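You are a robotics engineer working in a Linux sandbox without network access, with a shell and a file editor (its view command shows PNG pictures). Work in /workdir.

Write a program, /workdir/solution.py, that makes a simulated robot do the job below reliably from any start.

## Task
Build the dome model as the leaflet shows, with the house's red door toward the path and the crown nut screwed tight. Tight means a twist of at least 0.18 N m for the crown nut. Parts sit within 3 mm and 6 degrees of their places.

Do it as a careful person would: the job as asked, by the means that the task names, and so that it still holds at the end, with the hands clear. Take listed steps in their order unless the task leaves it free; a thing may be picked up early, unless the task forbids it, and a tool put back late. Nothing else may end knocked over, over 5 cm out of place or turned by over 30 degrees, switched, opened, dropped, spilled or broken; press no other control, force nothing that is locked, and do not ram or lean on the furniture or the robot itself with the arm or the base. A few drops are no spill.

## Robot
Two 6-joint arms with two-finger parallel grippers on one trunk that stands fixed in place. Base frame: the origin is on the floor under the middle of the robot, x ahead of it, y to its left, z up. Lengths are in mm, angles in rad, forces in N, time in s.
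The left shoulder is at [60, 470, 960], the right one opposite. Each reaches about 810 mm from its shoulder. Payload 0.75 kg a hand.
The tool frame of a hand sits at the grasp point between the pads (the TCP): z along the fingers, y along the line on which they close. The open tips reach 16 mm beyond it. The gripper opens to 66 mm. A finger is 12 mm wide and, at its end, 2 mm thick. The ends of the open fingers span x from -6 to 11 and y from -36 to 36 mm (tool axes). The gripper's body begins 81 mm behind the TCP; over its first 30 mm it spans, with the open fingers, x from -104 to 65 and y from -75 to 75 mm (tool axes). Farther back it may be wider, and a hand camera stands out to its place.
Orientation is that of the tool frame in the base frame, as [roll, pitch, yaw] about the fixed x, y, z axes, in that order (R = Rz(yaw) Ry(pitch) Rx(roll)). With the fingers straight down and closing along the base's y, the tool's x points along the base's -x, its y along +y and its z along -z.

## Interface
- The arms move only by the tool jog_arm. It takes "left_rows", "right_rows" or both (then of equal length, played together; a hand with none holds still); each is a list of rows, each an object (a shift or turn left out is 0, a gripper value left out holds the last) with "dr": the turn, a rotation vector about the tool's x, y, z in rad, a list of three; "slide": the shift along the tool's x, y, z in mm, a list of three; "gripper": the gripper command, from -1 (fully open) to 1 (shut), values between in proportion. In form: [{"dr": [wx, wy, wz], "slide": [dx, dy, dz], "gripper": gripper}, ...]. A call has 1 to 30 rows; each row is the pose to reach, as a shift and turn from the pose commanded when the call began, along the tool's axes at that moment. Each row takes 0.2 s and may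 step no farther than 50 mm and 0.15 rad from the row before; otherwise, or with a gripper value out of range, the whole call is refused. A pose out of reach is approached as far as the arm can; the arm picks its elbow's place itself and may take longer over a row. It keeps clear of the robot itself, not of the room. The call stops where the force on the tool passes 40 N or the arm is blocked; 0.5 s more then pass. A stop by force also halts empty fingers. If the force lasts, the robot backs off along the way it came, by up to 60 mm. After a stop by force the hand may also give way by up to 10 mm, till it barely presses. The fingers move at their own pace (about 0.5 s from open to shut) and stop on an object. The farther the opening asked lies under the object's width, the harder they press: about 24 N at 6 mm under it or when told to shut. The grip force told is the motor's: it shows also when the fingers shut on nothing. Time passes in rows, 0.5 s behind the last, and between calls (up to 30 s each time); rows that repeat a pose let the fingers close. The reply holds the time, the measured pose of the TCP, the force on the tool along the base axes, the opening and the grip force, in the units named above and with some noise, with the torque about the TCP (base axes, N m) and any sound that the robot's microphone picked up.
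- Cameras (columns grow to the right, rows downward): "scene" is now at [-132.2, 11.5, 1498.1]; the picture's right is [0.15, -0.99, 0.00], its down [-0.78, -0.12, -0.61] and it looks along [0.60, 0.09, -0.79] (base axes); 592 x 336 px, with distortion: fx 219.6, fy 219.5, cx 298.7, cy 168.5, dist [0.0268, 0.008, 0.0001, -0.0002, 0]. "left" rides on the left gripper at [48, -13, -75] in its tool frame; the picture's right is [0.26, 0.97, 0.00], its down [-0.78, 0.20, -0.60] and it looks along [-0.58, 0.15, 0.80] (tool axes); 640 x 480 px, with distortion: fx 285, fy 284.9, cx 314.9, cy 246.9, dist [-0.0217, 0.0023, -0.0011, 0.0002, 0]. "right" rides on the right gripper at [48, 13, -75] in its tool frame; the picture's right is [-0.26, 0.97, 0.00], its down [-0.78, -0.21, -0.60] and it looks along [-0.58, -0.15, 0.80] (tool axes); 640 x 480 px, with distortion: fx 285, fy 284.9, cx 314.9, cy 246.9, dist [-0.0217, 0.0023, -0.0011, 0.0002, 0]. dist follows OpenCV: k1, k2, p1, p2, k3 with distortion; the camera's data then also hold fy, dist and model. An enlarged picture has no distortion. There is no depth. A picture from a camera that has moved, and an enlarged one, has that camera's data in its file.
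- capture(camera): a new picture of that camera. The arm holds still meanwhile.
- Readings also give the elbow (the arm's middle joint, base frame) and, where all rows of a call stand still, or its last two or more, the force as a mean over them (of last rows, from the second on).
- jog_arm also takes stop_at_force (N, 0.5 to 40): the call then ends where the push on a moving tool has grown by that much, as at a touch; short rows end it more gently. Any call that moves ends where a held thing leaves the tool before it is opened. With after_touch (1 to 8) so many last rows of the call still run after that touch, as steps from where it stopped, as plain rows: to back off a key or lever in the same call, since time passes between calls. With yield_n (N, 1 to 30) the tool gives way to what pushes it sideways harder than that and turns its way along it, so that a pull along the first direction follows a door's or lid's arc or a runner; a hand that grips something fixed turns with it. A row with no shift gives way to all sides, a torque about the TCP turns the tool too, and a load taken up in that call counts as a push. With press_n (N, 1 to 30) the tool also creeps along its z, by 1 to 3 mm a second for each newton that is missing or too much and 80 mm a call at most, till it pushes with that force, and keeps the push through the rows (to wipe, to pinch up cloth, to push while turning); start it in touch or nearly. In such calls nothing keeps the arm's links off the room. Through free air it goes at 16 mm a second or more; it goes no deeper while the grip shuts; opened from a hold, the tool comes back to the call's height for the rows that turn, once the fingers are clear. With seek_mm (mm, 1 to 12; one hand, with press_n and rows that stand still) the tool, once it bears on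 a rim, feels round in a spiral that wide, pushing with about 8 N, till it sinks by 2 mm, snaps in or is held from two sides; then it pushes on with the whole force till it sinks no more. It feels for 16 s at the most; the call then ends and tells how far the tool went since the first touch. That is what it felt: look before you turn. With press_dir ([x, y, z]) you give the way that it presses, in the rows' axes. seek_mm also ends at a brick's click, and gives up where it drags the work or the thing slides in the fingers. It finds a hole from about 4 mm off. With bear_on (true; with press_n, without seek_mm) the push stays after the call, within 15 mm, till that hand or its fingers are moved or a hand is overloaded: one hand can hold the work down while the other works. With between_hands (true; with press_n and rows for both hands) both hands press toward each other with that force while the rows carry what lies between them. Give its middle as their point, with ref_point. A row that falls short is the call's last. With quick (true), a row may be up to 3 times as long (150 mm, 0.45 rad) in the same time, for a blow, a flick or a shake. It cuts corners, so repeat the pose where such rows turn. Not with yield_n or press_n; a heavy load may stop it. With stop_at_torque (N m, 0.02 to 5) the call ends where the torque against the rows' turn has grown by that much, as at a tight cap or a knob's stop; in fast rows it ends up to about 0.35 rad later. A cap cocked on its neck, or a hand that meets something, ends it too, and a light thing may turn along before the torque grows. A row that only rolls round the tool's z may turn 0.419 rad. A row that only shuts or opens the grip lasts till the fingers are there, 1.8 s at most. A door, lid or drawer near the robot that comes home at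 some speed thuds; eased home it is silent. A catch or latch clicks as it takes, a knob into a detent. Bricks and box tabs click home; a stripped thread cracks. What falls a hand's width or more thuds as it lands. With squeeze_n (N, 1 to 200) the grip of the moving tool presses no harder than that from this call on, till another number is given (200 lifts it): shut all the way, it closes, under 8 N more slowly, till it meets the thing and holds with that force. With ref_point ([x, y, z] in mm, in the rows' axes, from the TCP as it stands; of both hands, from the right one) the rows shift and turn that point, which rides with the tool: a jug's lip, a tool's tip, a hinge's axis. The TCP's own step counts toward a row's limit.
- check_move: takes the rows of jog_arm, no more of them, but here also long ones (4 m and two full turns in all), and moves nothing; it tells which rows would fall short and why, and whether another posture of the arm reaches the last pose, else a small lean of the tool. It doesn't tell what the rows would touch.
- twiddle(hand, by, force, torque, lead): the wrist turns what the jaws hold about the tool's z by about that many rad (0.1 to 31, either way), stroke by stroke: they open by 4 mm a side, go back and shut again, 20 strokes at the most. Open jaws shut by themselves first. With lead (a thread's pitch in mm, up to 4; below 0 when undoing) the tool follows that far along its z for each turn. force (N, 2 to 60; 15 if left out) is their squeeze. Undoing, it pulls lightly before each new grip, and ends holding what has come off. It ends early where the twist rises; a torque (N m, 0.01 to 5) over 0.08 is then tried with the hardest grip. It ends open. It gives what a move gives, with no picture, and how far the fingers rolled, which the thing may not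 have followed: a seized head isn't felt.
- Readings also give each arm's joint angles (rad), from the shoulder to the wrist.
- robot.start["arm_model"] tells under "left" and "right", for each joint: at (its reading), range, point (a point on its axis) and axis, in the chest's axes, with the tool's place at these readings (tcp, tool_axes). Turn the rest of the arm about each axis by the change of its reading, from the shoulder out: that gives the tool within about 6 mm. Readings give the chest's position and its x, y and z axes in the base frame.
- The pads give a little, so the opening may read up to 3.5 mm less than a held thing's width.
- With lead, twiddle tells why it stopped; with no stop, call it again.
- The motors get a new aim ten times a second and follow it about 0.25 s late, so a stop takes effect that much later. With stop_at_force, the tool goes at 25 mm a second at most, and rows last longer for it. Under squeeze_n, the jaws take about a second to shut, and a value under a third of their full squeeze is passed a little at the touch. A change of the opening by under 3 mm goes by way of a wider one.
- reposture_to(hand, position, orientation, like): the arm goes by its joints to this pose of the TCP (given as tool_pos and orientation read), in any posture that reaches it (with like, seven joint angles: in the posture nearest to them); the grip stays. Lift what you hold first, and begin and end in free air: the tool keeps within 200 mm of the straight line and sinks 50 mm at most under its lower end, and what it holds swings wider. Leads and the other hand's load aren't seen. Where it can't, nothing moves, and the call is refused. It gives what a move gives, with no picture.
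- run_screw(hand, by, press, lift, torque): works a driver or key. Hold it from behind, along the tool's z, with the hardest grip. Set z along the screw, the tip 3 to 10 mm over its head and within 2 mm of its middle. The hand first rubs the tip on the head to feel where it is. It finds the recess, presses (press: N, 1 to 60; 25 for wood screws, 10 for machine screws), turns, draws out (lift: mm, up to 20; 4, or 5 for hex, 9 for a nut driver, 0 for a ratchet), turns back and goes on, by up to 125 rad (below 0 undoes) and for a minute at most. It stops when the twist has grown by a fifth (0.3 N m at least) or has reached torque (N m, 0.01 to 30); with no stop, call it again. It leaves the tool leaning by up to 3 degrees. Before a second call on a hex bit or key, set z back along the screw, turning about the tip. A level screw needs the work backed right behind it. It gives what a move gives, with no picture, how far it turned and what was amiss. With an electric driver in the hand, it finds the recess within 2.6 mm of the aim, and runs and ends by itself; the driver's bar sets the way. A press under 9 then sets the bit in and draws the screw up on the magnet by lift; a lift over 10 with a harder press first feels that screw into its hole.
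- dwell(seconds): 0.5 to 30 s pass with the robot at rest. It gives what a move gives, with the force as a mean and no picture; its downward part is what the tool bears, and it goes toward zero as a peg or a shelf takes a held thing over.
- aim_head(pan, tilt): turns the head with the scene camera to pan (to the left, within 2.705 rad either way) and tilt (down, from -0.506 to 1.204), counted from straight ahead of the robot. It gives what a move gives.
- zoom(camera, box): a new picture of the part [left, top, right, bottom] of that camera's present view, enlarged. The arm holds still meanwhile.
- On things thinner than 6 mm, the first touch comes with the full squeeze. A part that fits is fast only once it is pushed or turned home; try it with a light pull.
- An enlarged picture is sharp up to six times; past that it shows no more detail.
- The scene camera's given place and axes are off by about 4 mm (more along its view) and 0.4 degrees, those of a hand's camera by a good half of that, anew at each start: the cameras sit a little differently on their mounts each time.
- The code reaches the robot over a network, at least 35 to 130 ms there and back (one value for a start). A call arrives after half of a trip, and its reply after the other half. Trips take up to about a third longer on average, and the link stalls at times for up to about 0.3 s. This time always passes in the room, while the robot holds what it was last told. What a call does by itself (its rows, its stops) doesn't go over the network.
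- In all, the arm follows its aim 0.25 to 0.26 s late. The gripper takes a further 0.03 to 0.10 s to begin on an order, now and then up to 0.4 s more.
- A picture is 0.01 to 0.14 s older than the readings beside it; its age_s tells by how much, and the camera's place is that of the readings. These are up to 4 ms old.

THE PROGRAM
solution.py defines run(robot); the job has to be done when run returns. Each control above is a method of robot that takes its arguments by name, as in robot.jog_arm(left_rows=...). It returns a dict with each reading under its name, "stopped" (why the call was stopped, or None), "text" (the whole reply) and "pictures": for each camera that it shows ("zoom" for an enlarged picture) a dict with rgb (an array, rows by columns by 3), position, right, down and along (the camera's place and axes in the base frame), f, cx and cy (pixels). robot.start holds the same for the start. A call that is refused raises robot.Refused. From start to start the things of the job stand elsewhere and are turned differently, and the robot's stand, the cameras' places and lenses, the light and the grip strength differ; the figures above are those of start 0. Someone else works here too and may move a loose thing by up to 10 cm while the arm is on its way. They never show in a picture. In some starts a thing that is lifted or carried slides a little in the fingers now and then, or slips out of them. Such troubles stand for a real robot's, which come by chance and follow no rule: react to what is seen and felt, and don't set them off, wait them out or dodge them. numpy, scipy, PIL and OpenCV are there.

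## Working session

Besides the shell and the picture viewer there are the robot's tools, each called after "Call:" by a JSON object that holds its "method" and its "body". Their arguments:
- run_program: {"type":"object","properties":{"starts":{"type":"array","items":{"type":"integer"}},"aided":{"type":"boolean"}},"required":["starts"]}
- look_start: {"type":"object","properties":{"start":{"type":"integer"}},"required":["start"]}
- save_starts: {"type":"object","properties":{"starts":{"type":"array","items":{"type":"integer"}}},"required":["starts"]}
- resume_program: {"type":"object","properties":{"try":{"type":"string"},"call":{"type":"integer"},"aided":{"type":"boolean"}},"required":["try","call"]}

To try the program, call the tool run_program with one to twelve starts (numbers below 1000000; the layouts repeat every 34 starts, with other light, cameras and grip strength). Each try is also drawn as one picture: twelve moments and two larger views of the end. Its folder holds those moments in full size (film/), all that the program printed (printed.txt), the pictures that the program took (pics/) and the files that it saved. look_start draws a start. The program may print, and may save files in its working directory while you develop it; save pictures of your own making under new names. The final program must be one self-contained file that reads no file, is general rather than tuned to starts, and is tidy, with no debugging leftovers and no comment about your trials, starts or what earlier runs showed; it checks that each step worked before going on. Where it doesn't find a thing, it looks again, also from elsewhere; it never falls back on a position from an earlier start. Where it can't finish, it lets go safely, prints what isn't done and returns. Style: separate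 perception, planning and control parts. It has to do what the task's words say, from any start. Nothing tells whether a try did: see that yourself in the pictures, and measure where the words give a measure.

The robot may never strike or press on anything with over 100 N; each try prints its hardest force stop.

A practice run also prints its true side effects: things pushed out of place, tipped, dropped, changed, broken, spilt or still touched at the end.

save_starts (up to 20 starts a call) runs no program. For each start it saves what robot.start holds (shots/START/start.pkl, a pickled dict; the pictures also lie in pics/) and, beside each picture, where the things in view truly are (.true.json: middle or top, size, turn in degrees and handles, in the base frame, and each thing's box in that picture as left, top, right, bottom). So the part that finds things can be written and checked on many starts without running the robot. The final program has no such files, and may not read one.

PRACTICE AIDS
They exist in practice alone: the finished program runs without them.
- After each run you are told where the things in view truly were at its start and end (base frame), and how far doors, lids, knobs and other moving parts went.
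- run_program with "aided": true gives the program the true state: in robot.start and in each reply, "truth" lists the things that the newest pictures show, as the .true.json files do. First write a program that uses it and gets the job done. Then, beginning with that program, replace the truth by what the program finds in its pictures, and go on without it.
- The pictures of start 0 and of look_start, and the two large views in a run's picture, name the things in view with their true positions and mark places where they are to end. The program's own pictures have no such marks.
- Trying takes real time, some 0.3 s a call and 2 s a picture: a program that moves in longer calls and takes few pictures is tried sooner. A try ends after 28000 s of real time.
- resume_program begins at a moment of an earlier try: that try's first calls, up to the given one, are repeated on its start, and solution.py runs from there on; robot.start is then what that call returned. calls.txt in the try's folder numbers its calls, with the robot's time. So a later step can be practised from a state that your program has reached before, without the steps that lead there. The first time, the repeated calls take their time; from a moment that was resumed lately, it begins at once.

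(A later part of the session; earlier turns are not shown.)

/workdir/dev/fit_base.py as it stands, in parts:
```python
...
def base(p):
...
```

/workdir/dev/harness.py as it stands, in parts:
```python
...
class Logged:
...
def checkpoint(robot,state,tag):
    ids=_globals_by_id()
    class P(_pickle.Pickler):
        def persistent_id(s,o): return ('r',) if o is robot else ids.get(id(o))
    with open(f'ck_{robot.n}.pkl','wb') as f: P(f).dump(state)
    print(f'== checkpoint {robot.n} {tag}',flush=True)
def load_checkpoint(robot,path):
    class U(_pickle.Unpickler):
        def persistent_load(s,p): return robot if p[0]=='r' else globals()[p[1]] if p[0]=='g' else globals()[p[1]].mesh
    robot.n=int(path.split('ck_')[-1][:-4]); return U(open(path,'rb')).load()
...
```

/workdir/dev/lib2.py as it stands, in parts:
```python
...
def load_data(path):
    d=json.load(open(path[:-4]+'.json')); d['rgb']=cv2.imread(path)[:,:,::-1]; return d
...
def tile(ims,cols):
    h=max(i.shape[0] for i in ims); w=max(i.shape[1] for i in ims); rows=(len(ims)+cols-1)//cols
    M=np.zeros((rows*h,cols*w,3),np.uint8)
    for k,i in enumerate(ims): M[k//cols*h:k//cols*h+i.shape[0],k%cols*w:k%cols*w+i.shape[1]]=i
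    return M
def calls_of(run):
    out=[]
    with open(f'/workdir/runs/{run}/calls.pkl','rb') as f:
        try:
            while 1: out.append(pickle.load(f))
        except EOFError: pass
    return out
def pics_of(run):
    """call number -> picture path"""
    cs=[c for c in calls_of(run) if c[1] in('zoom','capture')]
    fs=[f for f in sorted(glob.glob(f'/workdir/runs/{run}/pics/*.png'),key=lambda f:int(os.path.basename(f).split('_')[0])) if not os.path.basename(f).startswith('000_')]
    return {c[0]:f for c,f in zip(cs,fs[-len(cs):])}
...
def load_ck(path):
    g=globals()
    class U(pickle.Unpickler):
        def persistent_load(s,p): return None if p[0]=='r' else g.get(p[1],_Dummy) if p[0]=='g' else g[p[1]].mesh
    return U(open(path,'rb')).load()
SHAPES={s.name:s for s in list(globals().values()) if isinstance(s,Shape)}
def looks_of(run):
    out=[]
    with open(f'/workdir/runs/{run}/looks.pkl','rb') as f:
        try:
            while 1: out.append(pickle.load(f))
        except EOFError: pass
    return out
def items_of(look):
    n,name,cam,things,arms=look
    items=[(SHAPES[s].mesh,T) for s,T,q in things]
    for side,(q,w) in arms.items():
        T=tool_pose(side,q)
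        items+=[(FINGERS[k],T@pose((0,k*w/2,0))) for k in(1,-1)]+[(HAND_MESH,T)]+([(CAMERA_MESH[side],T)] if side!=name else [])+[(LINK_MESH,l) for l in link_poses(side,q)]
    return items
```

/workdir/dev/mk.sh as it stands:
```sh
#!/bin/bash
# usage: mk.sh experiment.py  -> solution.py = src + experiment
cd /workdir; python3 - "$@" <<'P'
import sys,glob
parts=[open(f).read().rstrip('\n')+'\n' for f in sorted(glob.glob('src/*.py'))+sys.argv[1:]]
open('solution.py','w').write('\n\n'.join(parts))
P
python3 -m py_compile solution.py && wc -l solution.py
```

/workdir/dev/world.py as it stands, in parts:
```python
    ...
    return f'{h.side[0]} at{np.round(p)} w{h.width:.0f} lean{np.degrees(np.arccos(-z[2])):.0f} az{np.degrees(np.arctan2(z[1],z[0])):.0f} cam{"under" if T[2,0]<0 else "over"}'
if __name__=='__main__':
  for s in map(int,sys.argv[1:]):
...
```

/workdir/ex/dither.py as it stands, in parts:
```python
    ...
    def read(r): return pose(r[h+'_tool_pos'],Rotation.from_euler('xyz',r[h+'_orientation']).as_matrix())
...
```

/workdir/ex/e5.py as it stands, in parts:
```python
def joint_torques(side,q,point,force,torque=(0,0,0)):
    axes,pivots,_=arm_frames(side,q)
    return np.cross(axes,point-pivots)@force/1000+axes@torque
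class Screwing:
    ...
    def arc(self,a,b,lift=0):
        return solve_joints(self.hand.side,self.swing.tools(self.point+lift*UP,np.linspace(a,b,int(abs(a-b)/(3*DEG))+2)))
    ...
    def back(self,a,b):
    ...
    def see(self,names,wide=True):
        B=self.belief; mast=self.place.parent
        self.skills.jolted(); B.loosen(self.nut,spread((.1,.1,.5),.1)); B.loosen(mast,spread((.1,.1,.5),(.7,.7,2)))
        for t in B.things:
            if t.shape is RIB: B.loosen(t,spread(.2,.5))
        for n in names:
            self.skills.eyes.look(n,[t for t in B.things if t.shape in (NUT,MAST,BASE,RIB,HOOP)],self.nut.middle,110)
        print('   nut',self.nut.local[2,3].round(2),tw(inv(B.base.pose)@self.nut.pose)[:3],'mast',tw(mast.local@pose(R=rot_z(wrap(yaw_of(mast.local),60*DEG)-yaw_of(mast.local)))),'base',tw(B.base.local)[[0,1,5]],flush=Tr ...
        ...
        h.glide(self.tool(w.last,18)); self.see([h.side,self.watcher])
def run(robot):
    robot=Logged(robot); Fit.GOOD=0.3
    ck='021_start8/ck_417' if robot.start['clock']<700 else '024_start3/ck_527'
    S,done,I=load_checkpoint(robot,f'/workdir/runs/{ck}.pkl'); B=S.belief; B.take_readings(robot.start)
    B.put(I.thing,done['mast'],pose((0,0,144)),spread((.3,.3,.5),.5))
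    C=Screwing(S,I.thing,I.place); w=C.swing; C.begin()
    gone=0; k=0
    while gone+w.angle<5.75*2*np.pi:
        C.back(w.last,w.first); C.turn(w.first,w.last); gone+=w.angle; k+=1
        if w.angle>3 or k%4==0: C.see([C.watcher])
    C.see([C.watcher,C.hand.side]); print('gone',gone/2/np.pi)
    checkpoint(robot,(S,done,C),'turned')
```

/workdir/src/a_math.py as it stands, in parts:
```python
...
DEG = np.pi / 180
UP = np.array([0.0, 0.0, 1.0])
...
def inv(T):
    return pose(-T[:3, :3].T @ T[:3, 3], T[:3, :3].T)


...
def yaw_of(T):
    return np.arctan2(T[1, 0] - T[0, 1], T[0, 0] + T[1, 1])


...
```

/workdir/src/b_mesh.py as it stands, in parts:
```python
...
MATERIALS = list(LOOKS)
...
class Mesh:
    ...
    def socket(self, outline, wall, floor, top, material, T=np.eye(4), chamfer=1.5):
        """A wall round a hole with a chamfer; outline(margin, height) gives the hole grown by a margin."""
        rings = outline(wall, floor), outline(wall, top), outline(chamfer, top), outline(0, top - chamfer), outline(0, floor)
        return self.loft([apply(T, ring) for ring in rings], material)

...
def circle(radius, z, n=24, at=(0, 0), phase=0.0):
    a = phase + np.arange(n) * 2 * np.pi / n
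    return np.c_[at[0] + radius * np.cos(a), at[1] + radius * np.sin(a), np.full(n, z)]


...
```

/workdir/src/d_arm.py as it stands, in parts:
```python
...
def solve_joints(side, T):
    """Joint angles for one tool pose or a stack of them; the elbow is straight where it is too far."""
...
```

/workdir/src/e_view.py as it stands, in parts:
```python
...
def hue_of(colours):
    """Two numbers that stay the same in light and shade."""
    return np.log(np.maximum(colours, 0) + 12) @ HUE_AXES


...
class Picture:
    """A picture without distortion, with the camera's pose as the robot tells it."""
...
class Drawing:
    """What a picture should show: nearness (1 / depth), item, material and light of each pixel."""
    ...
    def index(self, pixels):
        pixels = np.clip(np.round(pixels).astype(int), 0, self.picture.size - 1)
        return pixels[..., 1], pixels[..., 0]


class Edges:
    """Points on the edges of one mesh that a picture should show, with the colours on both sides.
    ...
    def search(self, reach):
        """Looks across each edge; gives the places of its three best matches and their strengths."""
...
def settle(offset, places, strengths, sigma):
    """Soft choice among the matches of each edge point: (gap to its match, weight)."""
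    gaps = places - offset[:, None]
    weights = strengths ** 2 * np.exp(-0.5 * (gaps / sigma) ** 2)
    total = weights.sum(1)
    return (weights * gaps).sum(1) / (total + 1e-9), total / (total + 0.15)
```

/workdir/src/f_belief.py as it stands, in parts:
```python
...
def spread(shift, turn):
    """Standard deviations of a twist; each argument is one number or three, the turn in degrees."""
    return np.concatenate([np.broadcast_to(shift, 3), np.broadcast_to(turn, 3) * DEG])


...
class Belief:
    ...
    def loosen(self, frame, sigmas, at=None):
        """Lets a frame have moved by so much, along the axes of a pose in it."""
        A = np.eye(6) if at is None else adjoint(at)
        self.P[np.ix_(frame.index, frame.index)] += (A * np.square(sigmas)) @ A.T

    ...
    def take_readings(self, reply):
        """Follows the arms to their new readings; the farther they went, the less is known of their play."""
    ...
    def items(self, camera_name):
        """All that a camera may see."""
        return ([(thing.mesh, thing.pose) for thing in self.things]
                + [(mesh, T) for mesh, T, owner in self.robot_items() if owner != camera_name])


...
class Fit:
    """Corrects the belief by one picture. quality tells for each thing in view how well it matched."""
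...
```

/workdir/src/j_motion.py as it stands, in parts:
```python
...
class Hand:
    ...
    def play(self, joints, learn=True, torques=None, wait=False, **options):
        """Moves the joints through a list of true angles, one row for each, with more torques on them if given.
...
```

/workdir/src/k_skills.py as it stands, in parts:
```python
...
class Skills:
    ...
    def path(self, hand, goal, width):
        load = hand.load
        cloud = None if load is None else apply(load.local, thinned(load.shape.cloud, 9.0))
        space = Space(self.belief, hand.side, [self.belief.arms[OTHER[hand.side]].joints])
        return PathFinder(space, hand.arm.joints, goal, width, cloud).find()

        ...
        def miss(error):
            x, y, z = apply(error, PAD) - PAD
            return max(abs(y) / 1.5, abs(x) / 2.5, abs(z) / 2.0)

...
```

```bash
cd /workdir; python3 - <<'P'
import sys; sys.path.insert(0,'dev')
from lib2 import *
c=calls_of('026_start3')
for x in c[-4:]: print(x[0],x[1],{k:v for k,v in x[2].items() if 'rows' not in k},len(x[2]['right_rows']),{k:v for k,v in x[3].items() if k.startswith('right') or k in('stopped','clock')})
print(c[-1][3]['text'])
P
cut -c1-200 runs/025_start8/printed.txt | head -24
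```

```text
543 jog_arm {} 24 {'stopped': None, 'clock': 946.7, 'right_tool_pos': [569.6, -4.2, 928.0], 'right_orientation': [3.14, 0.815, -1.773], 'right_contact_force': [3.6, 2.3, 3.4], 'right_ft_torque': [-0.09, 0.06, 0.08], 'right_width': 37.9, 'right_grip_force': 0.1, 'right_joint angles': [0.592, 0.958, 0.0, 0.674, 0.665, 0.977, -1.007], 'right_elbow': [292.0, -314.1, 1084.0], "right joints allow a turn about the tool's z of": [4.014, -1.92]}
544 jog_arm {} 7 {'stopped': None, 'clock': 948.9, 'right_tool_pos': [568.0, -0.9, 932.0], 'right_orientation': [-3.129, 0.822, -1.759], 'right_contact_force': [2.1, 1.6, 2.1], 'right_ft_torque': [-0.17, 0.08, 0.11], 'right_width': 37.9, 'right_grip_force': 0.0, 'right_joint angles': [0.599, 0.953, 0.0, 0.675, 0.663, 0.969, -1.009], 'right_elbow': [289.8, -312.9, 1085.0], "right joints allow a turn about the tool's z of": [4.014, -1.92]}
545 jog_arm {} 7 {'stopped': None, 'clock': 950.9, 'right_tool_pos': [568.5, -4.0, 930.9], 'right_orientation': [3.138, 0.812, -1.772], 'right_contact_force': [1.5, 0.6, 2.1], 'right_ft_torque': [-0.12, 0.08, 0.07], 'right_width': 37.9, 'right_grip_force': 0.0, 'right_joint angles': [0.593, 0.958, 0.0, 0.665, 0.658, 0.988, -0.998], 'right_elbow': [292.0, -314.2, 1084.1], "right joints allow a turn about the tool's z of": [4.014, -1.92]}
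546 jog_arm {'squeeze_n': 8} 26 {'stopped': 'stopped in row 5 (right hand): the held thing left the tool; the commanded pose is now the measured one', 'clock': 953.1, 'right_tool_pos': [568.4, -4.9, 929.7], 'right_orientation': [-3.138, 0.808, -1.791], 'right_contact_force': [-12.0, -8.1, -0.4], 'right_ft_torque': [-0.02, -0.16, -0.05], 'right_width': 24.5, 'right_grip_force': 7.5, 'right_joint angles': [0.599, 0.937, 0.0, 0.705, 0.646, 0.955, -0.986], 'right_elbow': [289.0, -313.9, 1089.1], "right joints allow a turn about the tool's z of": [4.014, -2.094]}
clock: 953.1
left_tool_pos: [364.6, 100.4, 944.2]
left_orientation: [1.735, -0.474, 1.391]
left_contact_force: [0.4, 0.7, -0.4]
left_ft_torque: [0.0, -0.03, -0.02]
left_width: 65.6
left_grip_force: 0.1
left_joint angles: [1.271, 0.429, 0.0, 2.042, -1.801, 1.208, 0.433]
left_elbow: [112.9, 299.0, 1208.0]
right_tool_pos: [568.4, -4.9, 929.7]
right_orientation: [-3.138, 0.808, -1.791]
right_contact_force: [-12.0, -8.1, -0.4]
right_ft_torque: [-0.02, -0.16, -0.05]
right_width: 24.5
right_grip_force: 7.5
right_joint angles: [0.599, 0.937, 0.0, 0.705, 0.646, 0.955, -0.986]
right_elbow: [289.0, -313.9, 1089.1]
right joints allow a turn about the tool's z of: [4.014, -2.094]
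chest position: [-0.1, -0.1, 959.9]
chest axes: [[1.0, 0.0, 0.0], [0.0, 1.0, 0.0], [0.0, 0.0, 1.0]]
head pan, tilt: [0.091, 0.84]
stopped in row 5 (right hand): the held thing left the tool; the commanded pose is now the measured one
swing left 0.0 474.99999999999994 175.0
   [422] look right: base:0.72/178 hoop:0.85/162 rib:0.70/84 rack:0.62/68 rib:0.77/60 mast:0.66/59 rib:0.69/31 rib:0.75/25 roof:0.65/25 nut:0.59/23 tree:0.77/22 rib:0.67/16 tree:0.71/14 cam [ 0.82  0.
   [423] look left: hoop:0.82/210 base:0.66/191 rack:0.81/98 mast:0.46/74 nut:0.59/68 rib:0.83/51 rib:0.67/51 rib:0.73/42 rib:0.70/37 rib:0.51/19 tree:0.83/18 tree:0.86/15 cam [ 0.28 -0.3   0.32 -0.06
   [425] look left: base:0.67/226 hoop:0.79/216 nut:0.55/80 mast:0.52/79 rib:0.78/59 rib:0.85/57 rib:0.75/42 rib:0.71/36 rib:0.69/13 rib:0.86/11 cam [-0.35 -0.04  0.25 -0.02  0.   -0.  ]
   [426] look right: hoop:0.85/223 base:0.75/112 mast:0.76/112 rib:0.73/59 rib:0.82/57 nut:0.56/41 rib:0.78/40 rib:0.72/39 rib:0.76/33 cam [-0.01  0.18  0.51  0.01  0.01  0.02]
   nut 144.13 [ -0.07   0.19 161.99] mast [ 0.26  0.18 17.86  0.03 -0.07 -0.29] base [421.47  97.22   0.35]
   back miss [ 0.78  1.47 -0.68] rot [ 0.15 -0.15  0.06] T [0.08, 0.18, 0.04] w 38.0 g 0.0 696 
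   turned miss [-2.15  0.01 -2.36] rot [0.12 0.46 0.3 ] T [0.17, 0.07, 0.06] w 24.4 g 8.1 708 
   [433] look right: hoop:0.84/225 base:0.79/114 mast:0.79/93 rib:0.80/59 rib:0.73/55 rib:0.74/54 rib:0.76/41 nut:0.65/33 rib:0.80/29 cam [-0.23 -0.08 -0.02 -0.    0.01  0.01]
   nut 143.19 [ -0.56  -0.54 161.15] mast [ 0.25  0.2  17.97  0.34 -0.28 -3.65] base [421.24  96.95   0.1 ]
   back miss [-0.65  0.34 -0.54] rot [0.18 0.19 0.01] T [0.17, 0.06, 0.0] w 38.2 g 0.1 722 
   turned miss [-1.26  0.21 -2.1 ] rot [0.2  0.06 0.31] T [-0.09, -0.05, 0.03] w 25.8 g 6.1 735 
   [440] look right: hoop:0.84/224 base:0.78/115 mast:0.77/91 rib:0.73/66 rib:0.83/58 rib:0.72/52 rib:0.76/38 nut:0.60/33 rib:0.79/29 cam [-0.25 -0.09 -0.05  0.    0.    0.02]
   nut 142.36 [ -0.34  -0.46 160.3 ] mast [ 0.24  0.21 17.94  0.32 -0.19 -4.2 ] base [421.12  96.94   0.14]
   back miss [-2.5  -2.15 -0.48] rot [-0.41  0.1   0.1 ] T [0.06, 0.17, -0.01] w 37.8 g 0.0 749 
   again miss [-0.05  0.66  0.72] rot [ 0.2  -0.24  0.18] T [0.16, 0.08, 0.0] w 37.8 g 0.0 751 
   turned miss [-1.29 -0.01 -2.55] rot [0.12 0.56 0.13] T [-0.15, -0.11, 0.03] w 23.8 g 7.4 763 
   [448] look right: hoop:0.85/225 base:0.74/119 mast:0.79/86 rib:0.82/60 rib:0.78/55 rib:0.77/52 rib:0.75/42 nut:0.69/33 rib:0.79/30 cam [-0.01  0.1   0.07 -0.    0.   -0.01]
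   nut 141.45 [  0.21  -0.55 159.5 ] mast [ 0.16  0.24 18.05  0.36  0.05 -4.09] base [421.33  96.88   0.29]
   back miss [ 0.5   0.12 -0.78] rot [ 0.2  0.  -0.1] T [0.04, 0.0, -0.04] w 37.8 g 0.1 776 
   turned miss [-0.78  0.74 -2.53] rot [0.01 0.57 0.31] T [-0.13, -0.06, 0.01] w 25.6 g 8.2 789 
   [455] look right: hoop:0.84/223 base:0.77/121 mast:0.77/96 rib:0.79/61 rib:0.72/54 rib:0.79/48 rib:0.78/43 nut:0.61/34 rib:0.75/32 cam [-0.22  0.17  0.12 -0.    0.01  0.01]
   nut 140.68 [ -0.8   -0.12 158.75] mast [ 0.13  0.27 18.08  0.22 -0.36 -4.13] base [421.32  96.65   0.28]
   back miss [0.75 0.51 0.8 ] rot [-0.03 -0.04  0.19] T [0.07, 0.17, 0.01] w 38.4 g 0.1 802 
```

```bash
cd /workdir; python3 - <<'P'
s=open('ex/e5.py').read(); s=s[:s.index('def run(robot)')]
open('ex/e5c.py','w').write(s)
open('ex/e5.py','w').write('''
def run(robot):
    robot=Logged(robot); Fit.GOOD=0.3
    S,done,C=load_checkpoint(robot,f'/workdir/runs/025_start8/ck_471.pkl'); B=S.belief; B.take_readings(robot.start)
    w=C.swing; h=C.hand
    for sq,n in ((8,10),(8,20),(14,8),(25,8)):
        C.back(w.last,w.first) if sq==8 and n==10 else C.back(a,w.first)
        a=w.first; d=(30 if n==10 else 15 if n==20 else 8)*DEG; print('squeeze',sq)
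        for k in range(n):
            rows=C.arc(a,a-d)[1:][::2] ; rows=np.array(list(rows)+[C.arc(a,a-d)[-1]]*3)
            tq=np.array([joint_torques(h.side,q,C.point,-2.5*UP) for q in rows])
            try: h.play(rows,learn=False,torques=tq,wait=k==0,gripper=1,squeeze_n=sq)
            except Setback as e: print(e); break
            a-=d; r=S.link.reply
            print('  %4.0f T %5.2f lag %5.2f w %.1f g %.1f'%((w.first-a)/DEG,r['left_ft_torque'][2],(solve_joints('left',h.aim)-h.arm.read)[5]*10.4,r['left_width'],r['left_grip_force']),[l for l in r['text'].split('\\n') if 'sound' in l or 'hear' in l])
        C.see([C.watcher]); checkpoint(robot,(S,done,C,a),'turned')
        if h.lost: break
''')
P
dev/mk.sh dev/harness.py ex/e5c.py ex/e5.py
```

```text
2402 solution.py
```

Call:
{"method": "resume_program", "body": {"try": "runs/025_start8", "call": 471}}

```text
start 8: the program ran to its end; ended at 922 s after 34 calls; force stops 0; side effects: dm nut is still touched; picture: runs/027_start8/film.png
truly, at the start (base frame, mm): plywood rib middle [495.0, 500.0, 818.0], turned 180.0 degrees; plywood rib middle [495.0, 463.0, 818.0], turned 180.0 degrees; plywood rib middle [495.0, 426.0, 818.0], turned 180.0 degrees; plywood rib middle [495.0, 389.0, 818.0], turned 180.0 degrees; plywood rib middle [495.0, 352.0, 818.0], turned 180.0 degrees; plywood rib middle [495.0, 315.0, 818.0], turned 180.0 degrees; model tree middle [403.0, 308.0, 770.0], turned -65.0 degrees; model tree middle [311.0, 322.0, 779.0], turned -115.0 degrees; dome mast middle [353.0, 566.0, 816.0], turned 150.0 degrees; model house middle [359.0, -291.0, 756.0], turned 33.0 degrees; house roof middle [333.0, -127.0, 753.0], turned 17.0 degrees; pink hoop middle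 [555.0, -284.0, 746.0], turned 77.0 degrees; crown nut middle [525.0, -104.0, 748.0], turned 13.0 degrees; round turf base middle [420.0, 100.0, 761.0], turned -90.0 degrees; leaflet middle [744.0, 128.0, 873.0], turned -83.0 degrees
truly, at the end (base frame, mm): plywood rib middle [358.0, 137.0, 830.0], turned 149.0 degrees; plywood rib middle [356.0, 70.0, 831.0], turned -150.0 degrees; plywood rib middle [416.0, 170.0, 828.0], turned 90.0 degrees; plywood rib middle [413.0, 34.0, 830.0], turned -90.0 degrees; plywood rib middle [474.0, 135.0, 828.0], turned 30.0 degrees; plywood rib middle [473.0, 67.0, 828.0], turned -30.0 degrees; model tree middle [446.0, 45.0, 788.0], turned -133.0 degrees; model tree middle [447.0, 157.0, 788.0], turned -133.0 degrees; dome mast middle [415.0, 102.0, 836.0], turned -154.0 degrees; model house middle [352.0, 102.0, 774.0], turned -91.0 degrees; house roof middle [353.0, 102.0, 796.0], turned 89.0 degrees; pink hoop middle [416.0, 103.0, 852.0], turned -168.0 degrees; crown nut middle [417.0, 103.0, 906.0], turned -37.0 degrees; round turf base middle [414.0, 101.0, 761.0], turned -91.0 degrees; leaflet middle [744.0, 128.0, 873.0], turned -83.0 degrees
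   back miss [-0.77 -0.23 -0.09] rot [0.28 0.11 0.02] T [0.06, 0.2, 0.02] w 37.6 g 0.0 854 
squeeze 8
    30 T  0.06 lag  0.09 w 25.2 g 7.1 []
    60 T  0.03 lag  0.08 w 25.2 g 7.1 []
    90 T  0.03 lag  0.11 w 25.2 g 6.9 []
   120 T  0.04 lag  0.08 w 24.8 g 5.9 []
   150 T  0.06 lag  0.08 w 23.8 g 7.5 []
   180 T  0.04 lag  0.08 w 23.8 g 7.8 []
   210 T  0.06 lag  0.12 w 23.8 g 7.9 []
   240 T  0.04 lag  0.07 w 23.8 g 7.5 []
   270 T  0.07 lag  0.05 w 23.8 g 7.8 []
   300 T  0.08 lag  0.08 w 23.8 g 7.4 []
   [485] look right: hoop:0.77/224 base:0.73/128 mast:0.78/79 rib:0.79/64 rib:0.65/55 rib:0.74/54 rib:0.76/43 nut:0.60/31 rib:0.76/28 cam [ 0.12  0.26  0.32 -0.    0.   -0.02]
   nut 138.53 [  0.21  -0.04 156.28] mast [-0.15  0.44 17.75  0.19  0.16 -3.91] base [422.12  96.75   0.41]
== checkpoint 485 turned
   back miss [-0.32  1.13 -2.68] rot [ 0.28  0.35 -0.07] T [-0.09, -0.08, 0.02] w 37.8 g 0.3 892 
   again miss [ 0.44 -0.33  0.5 ] rot [-0.13  0.03  0.04] T [0.07, 0.18, 0.03] w 37.8 g 0.1 894 
squeeze 8
    15 T  0.07 lag  0.04 w 25.6 g 5.1 []
    30 T  0.05 lag  0.10 w 25.6 g 5.6 []
    45 T  0.02 lag  0.05 w 25.6 g 5.2 []
    60 T  0.03 lag  0.06 w 25.6 g 5.0 []
    75 T  0.06 lag  0.07 w 25.6 g 4.8 []
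    90 T  0.05 lag  0.10 w 25.8 g 5.3 []
   105 T  0.03 lag  0.08 w 24.8 g 7.7 []
   120 T  0.08 lag  0.12 w 23.8 g 5.2 []
   135 T  0.14 lag  0.13 w 24.8 g 8.1 []
   150 T  0.21 lag  0.30 w 25.6 g 10.5 []
   165 T  0.09 lag  0.18 w 23.8 g 4.7 []
   180 T  0.02 lag  0.09 w 21.2 g 6.5 []
   195 T  0.10 lag  0.08 w 17.8 g 7.1 []
   210 T  0.01 lag  0.03 w 10.8 g 5.0 []
the left arm stopped: stopped in row 6 (left hand): the held thing left the tool; the commanded pose is now the measured one
   [505] look right: hoop:0.07/208 base:0.60/138 mast:0.73/75 rib:0.71/67 rib:0.74/57 rib:0.76/52 rib:0.75/43 rib:0.77/34 nut:0.61/31 cam [-0.11  0.29  0.3  -0.01 -0.01 -0.01]
   nut 138.39 [  1.73   2.13 157.42] mast [-0.29  0.46 19.06 -0.72  0.81 -3.5 ] base [418.48  99.18  -0.44]
== checkpoint 505 turned
```

```bash
cd /workdir; cut -c1-170 runs/027_start8/printed.txt
```

```text
   back miss [-0.77 -0.23 -0.09] rot [0.28 0.11 0.02] T [0.06, 0.2, 0.02] w 37.6 g 0.0 854 
squeeze 8
    30 T  0.06 lag  0.09 w 25.2 g 7.1 []
    60 T  0.03 lag  0.08 w 25.2 g 7.1 []
    90 T  0.03 lag  0.11 w 25.2 g 6.9 []
   120 T  0.04 lag  0.08 w 24.8 g 5.9 []
   150 T  0.06 lag  0.08 w 23.8 g 7.5 []
   180 T  0.04 lag  0.08 w 23.8 g 7.8 []
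   210 T  0.06 lag  0.12 w 23.8 g 7.9 []
   240 T  0.04 lag  0.07 w 23.8 g 7.5 []
   270 T  0.07 lag  0.05 w 23.8 g 7.8 []
   300 T  0.08 lag  0.08 w 23.8 g 7.4 []
   [485] look right: hoop:0.77/224 base:0.73/128 mast:0.78/79 rib:0.79/64 rib:0.65/55 rib:0.74/54 rib:0.76/43 nut:0.60/31 rib:0.76/28 cam [ 0.12  0.26  0.32 -0.    0.   -
   nut 138.53 [  0.21  -0.04 156.28] mast [-0.15  0.44 17.75  0.19  0.16 -3.91] base [422.12  96.75   0.41]
== checkpoint 485 turned
   back miss [-0.32  1.13 -2.68] rot [ 0.28  0.35 -0.07] T [-0.09, -0.08, 0.02] w 37.8 g 0.3 892 
   again miss [ 0.44 -0.33  0.5 ] rot [-0.13  0.03  0.04] T [0.07, 0.18, 0.03] w 37.8 g 0.1 894 
squeeze 8
    15 T  0.07 lag  0.04 w 25.6 g 5.1 []
    30 T  0.05 lag  0.10 w 25.6 g 5.6 []
    45 T  0.02 lag  0.05 w 25.6 g 5.2 []
    60 T  0.03 lag  0.06 w 25.6 g 5.0 []
    75 T  0.06 lag  0.07 w 25.6 g 4.8 []
    90 T  0.05 lag  0.10 w 25.8 g 5.3 []
   105 T  0.03 lag  0.08 w 24.8 g 7.7 []
   120 T  0.08 lag  0.12 w 23.8 g 5.2 []
   135 T  0.14 lag  0.13 w 24.8 g 8.1 []
   150 T  0.21 lag  0.30 w 25.6 g 10.5 []
   165 T  0.09 lag  0.18 w 23.8 g 4.7 []
   180 T  0.02 lag  0.09 w 21.2 g 6.5 []
   195 T  0.10 lag  0.08 w 17.8 g 7.1 []
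   210 T  0.01 lag  0.03 w 10.8 g 5.0 []
the left arm stopped: stopped in row 6 (left hand): the held thing left the tool; the commanded pose is now the measured one
   [505] look right: hoop:0.07/208 base:0.60/138 mast:0.73/75 rib:0.71/67 rib:0.74/57 rib:0.76/52 rib:0.75/43 rib:0.77/34 nut:0.61/31 cam [-0.11  0.29  0.3  -0.01 -0.01 -
   nut 138.39 [  1.73   2.13 157.42] mast [-0.29  0.46 19.06 -0.72  0.81 -3.5 ] base [418.48  99.18  -0.44]
== checkpoint 505 turned
```

```bash
cd /workdir; cat > ex/e5.py <<'P'
def run(robot):
    robot=Logged(robot); Fit.GOOD=0.3
    S,done,C,a=load_checkpoint(robot,f'/workdir/runs/027_start8/ck_485.pkl'); B=S.belief; B.take_readings(robot.start)
    w=C.swing; h=C.hand
    C.back(a,w.first); a=w.first
    for k,d in enumerate([50,50]+[10]*14):
        d*=DEG
        rows=C.arc(a,a-d)[1:] ; rows=np.array(list(rows)+[C.arc(a,a-d)[-1]]*3)
        tq=np.array([joint_torques(h.side,q,C.point,-2.5*UP) for q in rows])
        try: h.play(rows,learn=False,torques=tq,wait=k==0,gripper=1,squeeze_n=200)
        except Setback as e: print(e); break
        a-=d; r=S.link.reply
        print('  %4.0f T %5.2f lag %5.2f w %.1f g %.1f'%((w.first-a)/DEG,r['left_ft_torque'][2],(solve_joints('left',h.aim)-h.arm.read)[5]*10.4,r['left_width'],r['left_grip_force']),C.miss(a),r['text'].split('head pan')[1][22:])
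        if k>=5 and k%2==1:
            B.loosen(B.base,spread((1,1,0),(0,0,4))); C.see([C.watcher]); checkpoint(robot,(S,done,C,a),'turned')
        if abs(yaw_of(B.base.local))>20*DEG: break
P
dev/mk.sh dev/harness.py ex/e5c.py ex/e5.py
```

```text
2401 solution.py
```

Call:
{"method": "resume_program", "body": {"try": "runs/027_start8", "call": 485}}

```text
start 8: the program ran to its end; ended at 931 s after 25 calls; force stops 0; side effects: dm nut is still touched; picture: runs/028_start8/film.png
truly, at the start (base frame, mm): plywood rib middle [495.0, 500.0, 818.0], turned 180.0 degrees; plywood rib middle [495.0, 463.0, 818.0], turned 180.0 degrees; plywood rib middle [495.0, 426.0, 818.0], turned 180.0 degrees; plywood rib middle [495.0, 389.0, 818.0], turned 180.0 degrees; plywood rib middle [495.0, 352.0, 818.0], turned 180.0 degrees; plywood rib middle [495.0, 315.0, 818.0], turned 180.0 degrees; model tree middle [403.0, 308.0, 770.0], turned -65.0 degrees; model tree middle [311.0, 322.0, 779.0], turned -115.0 degrees; dome mast middle [353.0, 566.0, 816.0], turned 150.0 degrees; model house middle [359.0, -291.0, 756.0], turned 33.0 degrees; house roof middle [333.0, -127.0, 753.0], turned 17.0 degrees; pink hoop middle [555.0, -284.0, 746.0], turned 77.0 degrees; crown nut middle [525.0, -104.0, 748.0], turned 13.0 degrees; round turf base middle [420.0, 100.0, 761.0], turned -90.0 degrees; leaflet middle [744.0, 128.0, 873.0], turned -83.0 degrees
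truly, at the end (base frame, mm): plywood rib middle [361.0, 137.0, 827.0], turned 148.0 degrees; plywood rib middle [357.0, 69.0, 827.0], turned -152.0 degrees; plywood rib middle [421.0, 167.0, 827.0], turned 88.0 degrees; plywood rib middle [414.0, 32.0, 827.0], turned -92.0 degrees; plywood rib middle [478.0, 130.0, 827.0], turned 28.0 degrees; plywood rib middle [474.0, 63.0, 827.0], turned -32.0 degrees; model tree middle [449.0, 42.0, 788.0], turned -135.0 degrees; model tree middle [453.0, 155.0, 788.0], turned -135.0 degrees; dome mast middle [418.0, 100.0, 834.0], turned -156.0 degrees; model house middle [356.0, 102.0, 774.0], turned -92.0 degrees; house roof middle [357.0, 102.0, 796.0], turned 88.0 degrees; pink hoop middle [418.0, 100.0, 850.0], turned -169.0 degrees; crown nut middle [418.0, 100.0, 904.0], turned -48.0 degrees; round turf base middle [418.0, 100.0, 761.0], turned -92.0 degrees; leaflet middle [744.0, 128.0, 873.0], turned -83.0 degrees
0.53 lag  0.68 w 23.8 g 31.1 [ 0.55 -0.15 -1.28] 
   [495] look right: hoop:0.74/218 base:0.71/129 mast:0.77/86 rib:0.82/61 rib:0.54/51 rib:0.79/50 rib:0.78/40 rib:0.76/33 nut:0.48/31 cam [-0.12  0.3  -0.17 -0.    0.01 -0.02]
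   nut 138.2 [ -0.16  -0.14 155.97] mast [-0.17  0.5  17.77  0.26  0.01 -4.21] base [422.05  96.13   0.37]
== checkpoint 495 turned
   150 T  0.38 lag  0.49 w 24.6 g 31.1 [0.77 0.58 1.14] 
   160 T  0.24 lag  0.33 w 25.2 g 31.1 [-0.18  0.81 -0.76] 
   [498] look right: hoop:0.77/217 base:0.67/136 mast:0.75/81 rib:0.83/66 rib:0.70/56 rib:0.81/56 rib:0.83/41 nut:0.47/38 rib:0.73/31 cam [-0.23  0.26 -0.17  0.   -0.    0.02]
   nut 138.21 [ -0.49   0.14 155.89] mast [-0.18  0.51 17.68  0.16 -0.12 -4.41] base [421.81  96.73  -2.04]
== checkpoint 498 turned
   170 T  0.10 lag  0.15 w 24.6 g 31.7 [-0.45  0.71 -0.3 ] 
   180 T  0.13 lag  0.20 w 23.6 g 31.1 [ 0.43 -0.78  0.52] 
   [501] look right: hoop:0.62/218 base:0.69/133 mast:0.76/80 rib:0.77/67 rib:0.72/55 rib:0.82/53 rib:0.82/43 nut:0.51/33 rib:0.78/29 cam [-0.29  0.27 -0.15  0.   -0.01 -0.02]
   nut 138.26 [  0.2    0.   156.32] mast [-0.25  0.55 18.07  0.22  0.19 -3.87] base [422.06  96.52  -2.01]
== checkpoint 501 turned
   190 T  0.55 lag  0.68 w 23.6 g 31.0 [ 0.14 -0.64  0.3 ] 
   200 T  0.39 lag  0.46 w 24.8 g 31.0 [ 0.19 -0.33  0.5 ] 
   [504] look right: hoop:0.65/214 base:0.67/132 mast:0.75/81 rib:0.82/65 rib:0.66/55 rib:0.83/51 rib:0.81/43 nut:0.49/38 rib:0.82/32 cam [-0.3   0.27 -0.14  0.    0.01 -0.01]
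   nut 138.14 [  0.05  -0.23 156.38] mast [-0.29  0.61 18.24  0.35  0.16 -4.32] base [422.14  96.93  -2.2 ]
== checkpoint 504 turned
   210 T  0.27 lag  0.36 w 25.2 g 30.5 [-0.65  1.43 -0.38] 
   220 T  0.07 lag  0.09 w 24.4 g 31.2 [-0.47  1.24 -0.5 ] 
   [507] look right: hoop:0.72/217 base:0.69/118 mast:0.69/84 rib:0.81/65 rib:0.66/59 rib:0.79/53 rib:0.80/43 nut:0.53/42 rib:0.79/31 cam [-0.    0.28 -0.18  0.    0.01  0.01]
   nut 137.97 [ -0.4   -0.07 155.66] mast [-0.3   0.67 17.69  0.32 -0.03 -4.32] base [422.07  96.32  -2.25]
== checkpoint 507 turned
   230 T  0.23 lag  0.31 w 23.6 g 31.0 [-0.75  0.07 -0.07] 
   240 T  0.49 lag  0.62 w 24.2 g 30.9 [-1.19 -0.73 -0.38] 
   [510] look right: hoop:0.71/219 base:0.66/125 mast:0.72/84 rib:0.82/66 rib:0.67/60 rib:0.82/55 rib:0.80/41 nut:0.50/40 rib:0.78/30 cam [-0.05  0.28 -0.18 -0.    0.   -0.  ]
   nut 137.93 [ -0.24  -0.02 155.62] mast [-0.31  0.77 17.69  0.35  0.05 -4.23] base [422.25  96.09  -2.37]
== checkpoint 510 turned
```

```bash
cd /workdir; grep -v look runs/028_start8/printed.txt | cut -c1-170 
```

```text
   back miss [ 1.01 -0.59 -0.65] rot [ 0.12  0.15 -0.09] T [0.01, 0.14, 0.01] w 37.8 g 0.0 892 
    50 T  0.05 lag  0.06 w 24.8 g 30.5 [-0.74 -0.56 -0.94] 
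   100 T  0.18 lag  0.26 w 25.2 g 31.3 [ 0.08  0.43 -1.1 ] 
   110 T  0.08 lag  0.12 w 24.4 g 30.7 [ 0.87  0.7  -1.31] 
   120 T  0.22 lag  0.32 w 23.6 g 31.5 [-0.71  0.73 -1.19] 
   130 T  0.52 lag  0.55 w 23.6 g 31.0 [-0.4   0.31 -1.4 ] 
   140 T  0.53 lag  0.68 w 23.8 g 31.1 [ 0.55 -0.15 -1.28] 
   nut 138.2 [ -0.16  -0.14 155.97] mast [-0.17  0.5  17.77  0.26  0.01 -4.21] base [422.05  96.13   0.37]
== checkpoint 495 turned
   150 T  0.38 lag  0.49 w 24.6 g 31.1 [0.77 0.58 1.14] 
   160 T  0.24 lag  0.33 w 25.2 g 31.1 [-0.18  0.81 -0.76] 
   nut 138.21 [ -0.49   0.14 155.89] mast [-0.18  0.51 17.68  0.16 -0.12 -4.41] base [421.81  96.73  -2.04]
== checkpoint 498 turned
   170 T  0.10 lag  0.15 w 24.6 g 31.7 [-0.45  0.71 -0.3 ] 
   180 T  0.13 lag  0.20 w 23.6 g 31.1 [ 0.43 -0.78  0.52] 
   nut 138.26 [  0.2    0.   156.32] mast [-0.25  0.55 18.07  0.22  0.19 -3.87] base [422.06  96.52  -2.01]
== checkpoint 501 turned
   190 T  0.55 lag  0.68 w 23.6 g 31.0 [ 0.14 -0.64  0.3 ] 
   200 T  0.39 lag  0.46 w 24.8 g 31.0 [ 0.19 -0.33  0.5 ] 
   nut 138.14 [  0.05  -0.23 156.38] mast [-0.29  0.61 18.24  0.35  0.16 -4.32] base [422.14  96.93  -2.2 ]
== checkpoint 504 turned
   210 T  0.27 lag  0.36 w 25.2 g 30.5 [-0.65  1.43 -0.38] 
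   220 T  0.07 lag  0.09 w 24.4 g 31.2 [-0.47  1.24 -0.5 ] 
   nut 137.97 [ -0.4   -0.07 155.66] mast [-0.3   0.67 17.69  0.32 -0.03 -4.32] base [422.07  96.32  -2.25]
== checkpoint 507 turned
   230 T  0.23 lag  0.31 w 23.6 g 31.0 [-0.75  0.07 -0.07] 
   240 T  0.49 lag  0.62 w 24.2 g 30.9 [-1.19 -0.73 -0.38] 
   nut 137.93 [ -0.24  -0.02 155.62] mast [-0.31  0.77 17.69  0.35  0.05 -4.23] base [422.25  96.09  -2.37]
== checkpoint 510 turned
```

```bash
cd /workdir
cat > dev/why.py <<'P'
from lib2 import *
def show(run,n,names,scale=1):
    lk=[l for l in looks_of(run) if l[0]==n][0]; pic=Picture(load_data(pics_of(run)[n])); cam=lk[2]; items=items_of(lk)
    ck=load_ck(sorted(glob.glob(f'/workdir/runs/{run}/ck_*.pkl'))[0]); pic.gain=ck[0].eyes.lenses[lk[1]].gain
    dr=Drawing(pic,cam,items); im=np.ascontiguousarray(pic.rgb[:,:,::-1]); txt=''
    for s,T,q in lk[3]:
        if s not in names: continue
        e=Edges(dr,SHAPES[s].mesh,inv(cam)@T)
        if not len(e): continue
        pl,st=e.search(5); gap,w=settle(np.zeros(len(e)),pl,st,1.5)
        txt+=f' {s} {w[e.plain].mean():.2f}'
        for p,ww,plain in zip(e.pixel,w,e.plain):
            if plain: cv2.circle(im,tuple(np.round(p).astype(int)),2,(0,255,0) if ww>.45 else (0,0,255),-1)
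    hue=hue_of(pic.smooth*pic.gain); mat=dr.material[dr.face]
    for m in ('brass','orange','wood','finger'):
        k=cv2.erode((mat==MATERIALS.index(m)).astype(np.uint8),np.ones((5,5)))>0
        if k.sum()>50: txt+=f' | {m} {np.percentile(hue[k][:,0],[10,50,90]).round(2)} {np.percentile(hue[k][:,1],[10,50,90]).round(2)}'
    print(run,n,txt); return im
if __name__=='__main__':
    ims=[show(a.split(':')[0],int(a.split(':')[1]),sys.argv[1].split(',')) for a in sys.argv[2:]]
    cv2.imwrite('/workdir/pics/t.png',tile(ims,2))
P
cd dev; python3 why.py nut,mast 021_start8:402 021_start8:410 021_start8:416 024_start3:513 024_start3:527 024_start3:536
```

```text
021_start8 402  mast 0.41 nut 0.35 | brass [0.95 1.04 1.54] [0.31 0.39 0.56] | orange [0.76 1.04 1.33] [-0.11  0.01  0.1 ] | wood [0.52 0.63 0.68] [0.   0.03 0.12] | finger [0.05 0.1  0.25] [-0.07 -0.    0.03]
021_start8 410  mast 0.63 nut 0.24 | brass [0.68 1.1  1.4 ] [0.14 0.31 0.49] | orange [1.04 1.15 1.22] [-0.04  0.01  0.06] | wood [0.5  0.57 0.65] [0.01 0.07 0.11] | finger [0.05 0.15 0.33] [-0.11 -0.04  0.03]
021_start8 416  mast 0.38 nut 0.31 | brass [0.58 0.97 1.59] [0.34 0.4  0.52] | orange [0.88 1.06 1.29] [-0.07  0.01  0.06] | wood [0.51 0.64 0.71] [0.01 0.04 0.15] | finger [0.07 0.12 0.14] [-0.12 -0.07 -0.01]
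024_start3 513  mast 0.22 nut 0.54 | brass [0.62 1.   1.36] [0.21 0.29 0.49] | orange [0.56 0.87 1.01] [-0.15 -0.08  0.02] | wood [0.39 0.48 0.57] [-0.02  0.02  0.08] | finger [-0.07 -0.02  0.08] [-0.06 -0.02  0.01]
024_start3 527  mast 0.44 nut 0.27 | brass [0.3  0.97 1.41] [0.19 0.29 0.47] | orange [0.78 0.97 1.08] [-0.09 -0.02  0.02] | wood [0.4  0.48 0.57] [-0.02  0.02  0.08] | finger [-0.03  0.    0.18] [-0.05 -0.03 -0.01]
024_start3 536  mast 0.57 nut 0.34 | brass [0.36 0.96 1.09] [0.07 0.36 0.42] | orange [0.87 1.01 1.06] [-0.08 -0.01  0.02] | wood [0.42 0.49 0.55] [-0.01  0.03  0.07] | finger [-0.05  0.    0.25] [-0.08 -0.03 -0.  ]
```

View /workdir/pics/t.png

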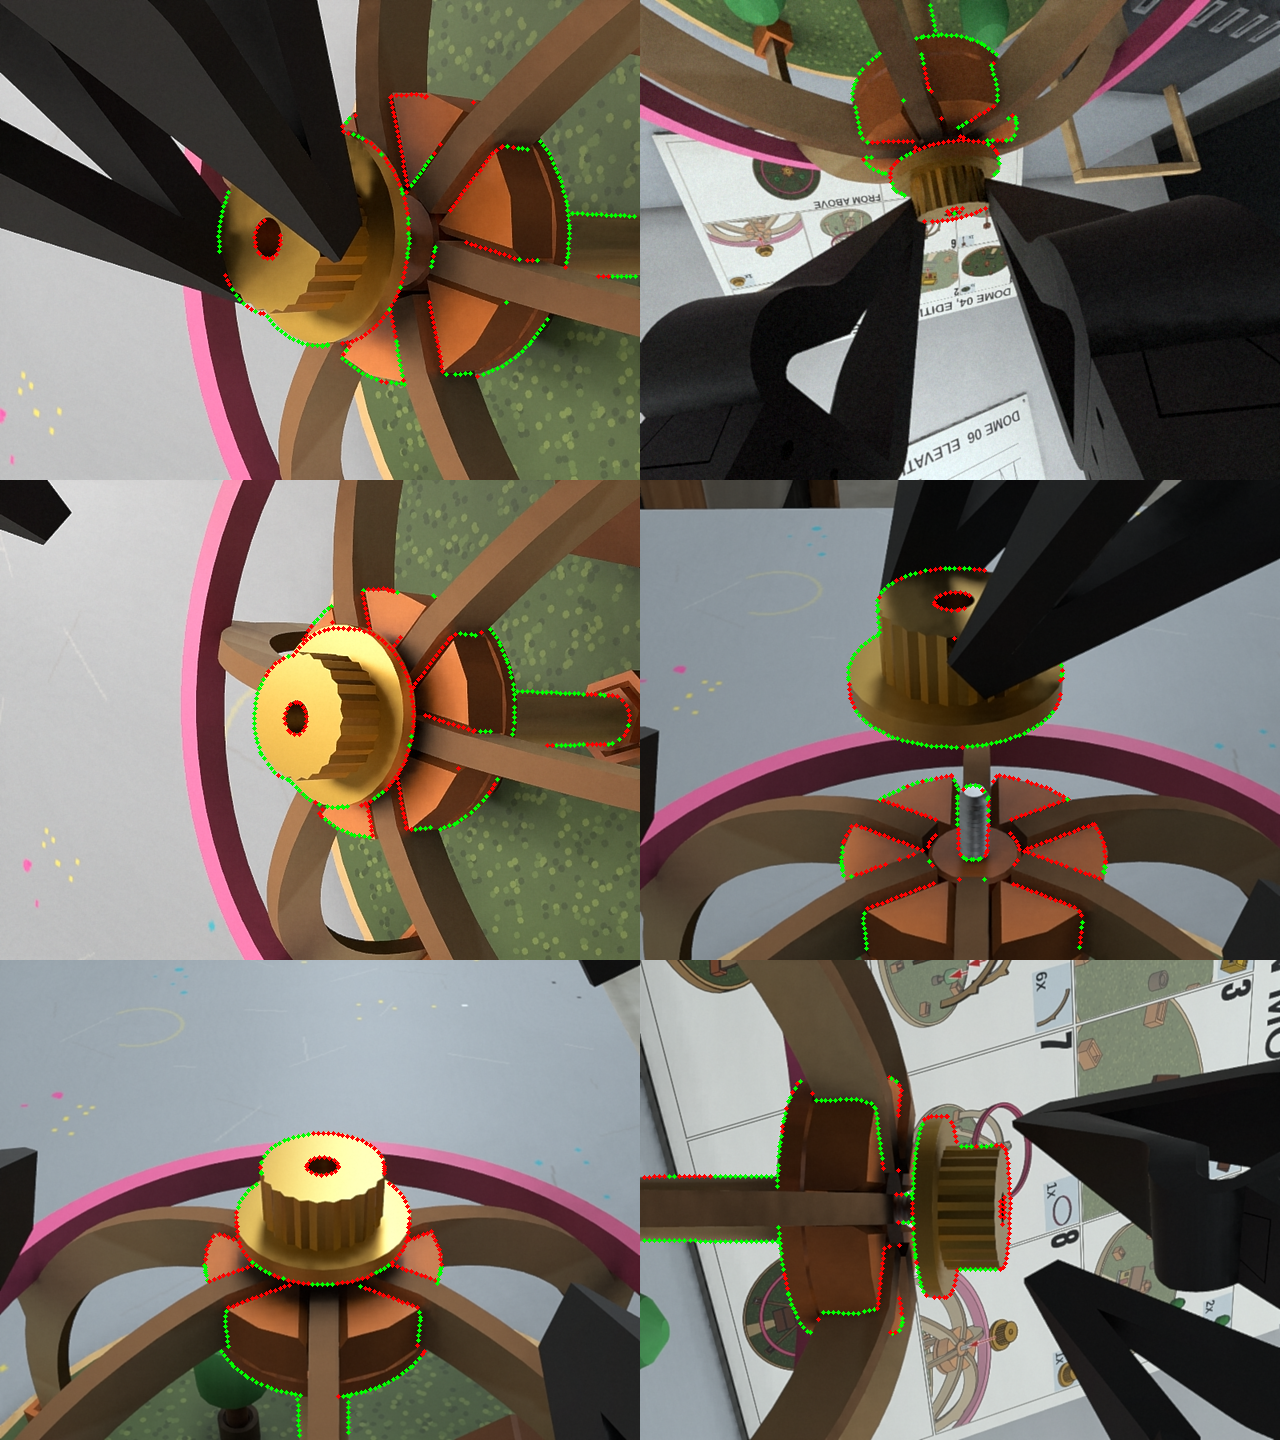

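```bash
cd /workdir; cat dev/bench.py; cd dev; time python3 bench.py 2>&1 | tail -25
```

```text
import sys,os,glob,pickle,json,time
SRC=os.environ.get('SRC','/workdir/src')
exec(open('/workdir/dev/lib2.py').read().replace('/workdir/src',SRC))
for kv in sys.argv[1:]: exec(kv)
def fit1(pic,cam,items,i,T0,sig,rounds=3):
    T=T0.copy(); m=items[i][0]; P=np.diag(sig**2); x=np.zeros(6); C=pose(SH.centre)
    for rd in range(rounds):
        items[i]=(m,T); dr=Drawing(pic,cam,items); e=Edges(dr,m,inv(cam)@T)
        if len(e)<14: return T,0,0,0
        J=e.jacobian(inv(cam)@T)[1]@adjoint(C)
        reach=int(np.clip(3*np.sqrt(np.percentile(np.einsum('ni,ij,nj->n',J,P,J),85))+2,4,24)); pl,st=e.search(reach); d=np.zeros(6)
        for share in (1,.8,.6,.45,.3,.15,0,0):
            s=0.9*(reach/1.6)**share; g,w=settle(J@d,pl,st,s); q=w[e.plain].mean() if e.plain.sum()>=10 else w.mean(); rms=np.sqrt((w*g*g).sum()/(w.sum()+1e-9))
            w=w*np.where(e.plain,1,.5)/max(s,1)**2*0.3
            H=J.T@(J*w[:,None])+np.diag(1/sig**2); d=d+np.linalg.solve(H,J.T@(w*g)-(x+d)/sig**2)
        x=x+d; T=T0@C@from_twist(x)@inv(C); P=np.linalg.inv(H)
        if np.abs(J@d).max()<1.5: break
    return T,q,e.plain.sum(),e
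rng=np.random.default_rng(0); R={}
for run in ['019_start3','019_start8','019_start9','019_start13']:
    pics=pics_of(run); gains={}
    for k in SIDES+('scene',):
        p=Picture(load_data(f'/workdir/runs/{run}/pics/000_{k}.png')); gains[k]=p.balance().gain if hasattr(p,'balance') else p.gain
    for lk in looks_of(run)[::5]:
        pic=Picture(load_data(pics[lk[0]])); pic.gain=gains[lk[1]]; cam=lk[2]
        c=[i for i,(s,T,q) in enumerate(lk[3]) if q is not None]
        for i in c[:1]+c[1:][-2:]:
            s,T,q0=lk[3][i]; SH=SHAPES[s]; C=pose(SH.centre); out=[]
            for k in range(2):
                d=rng.normal(size=6)*spread(1,1)
                out.append(fit1(pic,cam,items_of(lk),i,T@C@from_twist(d)@inv(C),spread(1.5,1.5)))
            d=unit(np.cross(apply(inv(T),cam[:3,3]),rng.normal(size=3)))*rng.uniform(12,30)
            bad=fit1(pic,cam,items_of(lk),i,T@pose(d),spread(1.5,1.5))
            if min(o[2] for o in out)<20: continue
            e=out[0][3]; dp=e.jacobian(inv(cam)@out[0][0])[0]-e.jacobian(inv(cam)@out[1][0])[0]
            R.setdefault(s,[]).append((out[0][1],bad[1] if bad[2]>=14 else 0,np.sqrt((dp**2).mean()),lk[0],int(run[9:])))
for s,v in R.items():
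    v=np.array(v); print('%6s'%s,len(v),'q',np.percentile(v[:,0],[3,10,50,90]).round(2),'false',np.percentile(v[:,1],[50,90,97]).round(2),'px',np.percentile(v[:,2],[50,90]).round(2),'worst',[(int(r[4]),int(r[3]),round(r[0],2)) for r in v[np.argsort(v[:,0])[:3]].tolist()])
  base 71 q [0.54 0.62 0.75 0.82] false [0.14 0.6  0.71] px [0.06 0.14] worst [(8, 119, 0.51), (9, 157, 0.52), (9, 61, 0.53)]
  hoop 8 q [0.83 0.83 0.85 0.85] false [0.22 0.71 0.8 ] px [0.16 0.22] worst [(3, 24, 0.83), (9, 22, 0.84), (8, 8, 0.85)]
 house 12 q [0.45 0.59 0.8  0.86] false [0.   0.06 0.1 ] px [0.27 0.67] worst [(9, 22, 0.37), (3, 104, 0.59), (3, 69, 0.64)]
  roof 13 q [0.63 0.74 0.79 0.83] false [0.04 0.16 0.32] px [0.16 0.33] worst [(3, 69, 0.57), (9, 141, 0.74), (13, 60, 0.75)]
  tree 16 q [0.69 0.76 0.81 0.85] false [0.   0.04 0.04] px [0.24 0.38] worst [(9, 89, 0.64), (3, 162, 0.74), (3, 117, 0.78)]
  mast 30 q [0.47 0.62 0.74 0.79] false [0.05 0.41 0.49] px [0.22 1.05] worst [(3, 172, 0.45), (9, 157, 0.48), (8, 134, 0.5)]
   rib 37 q [0.56 0.62 0.78 0.82] false [0.04 0.42 0.6 ] px [0.19 0.46] worst [(9, 406, 0.16), (9, 322, 0.56), (13, 224, 0.56)]
   nut 1 q [0.75 0.75 0.75 0.75] false [0. 0. 0.] px [0.43 0.43] worst [(13, 8, 0.75)]
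real	0m33.107s
user	0m32.838s
sys	0m0.095s
```

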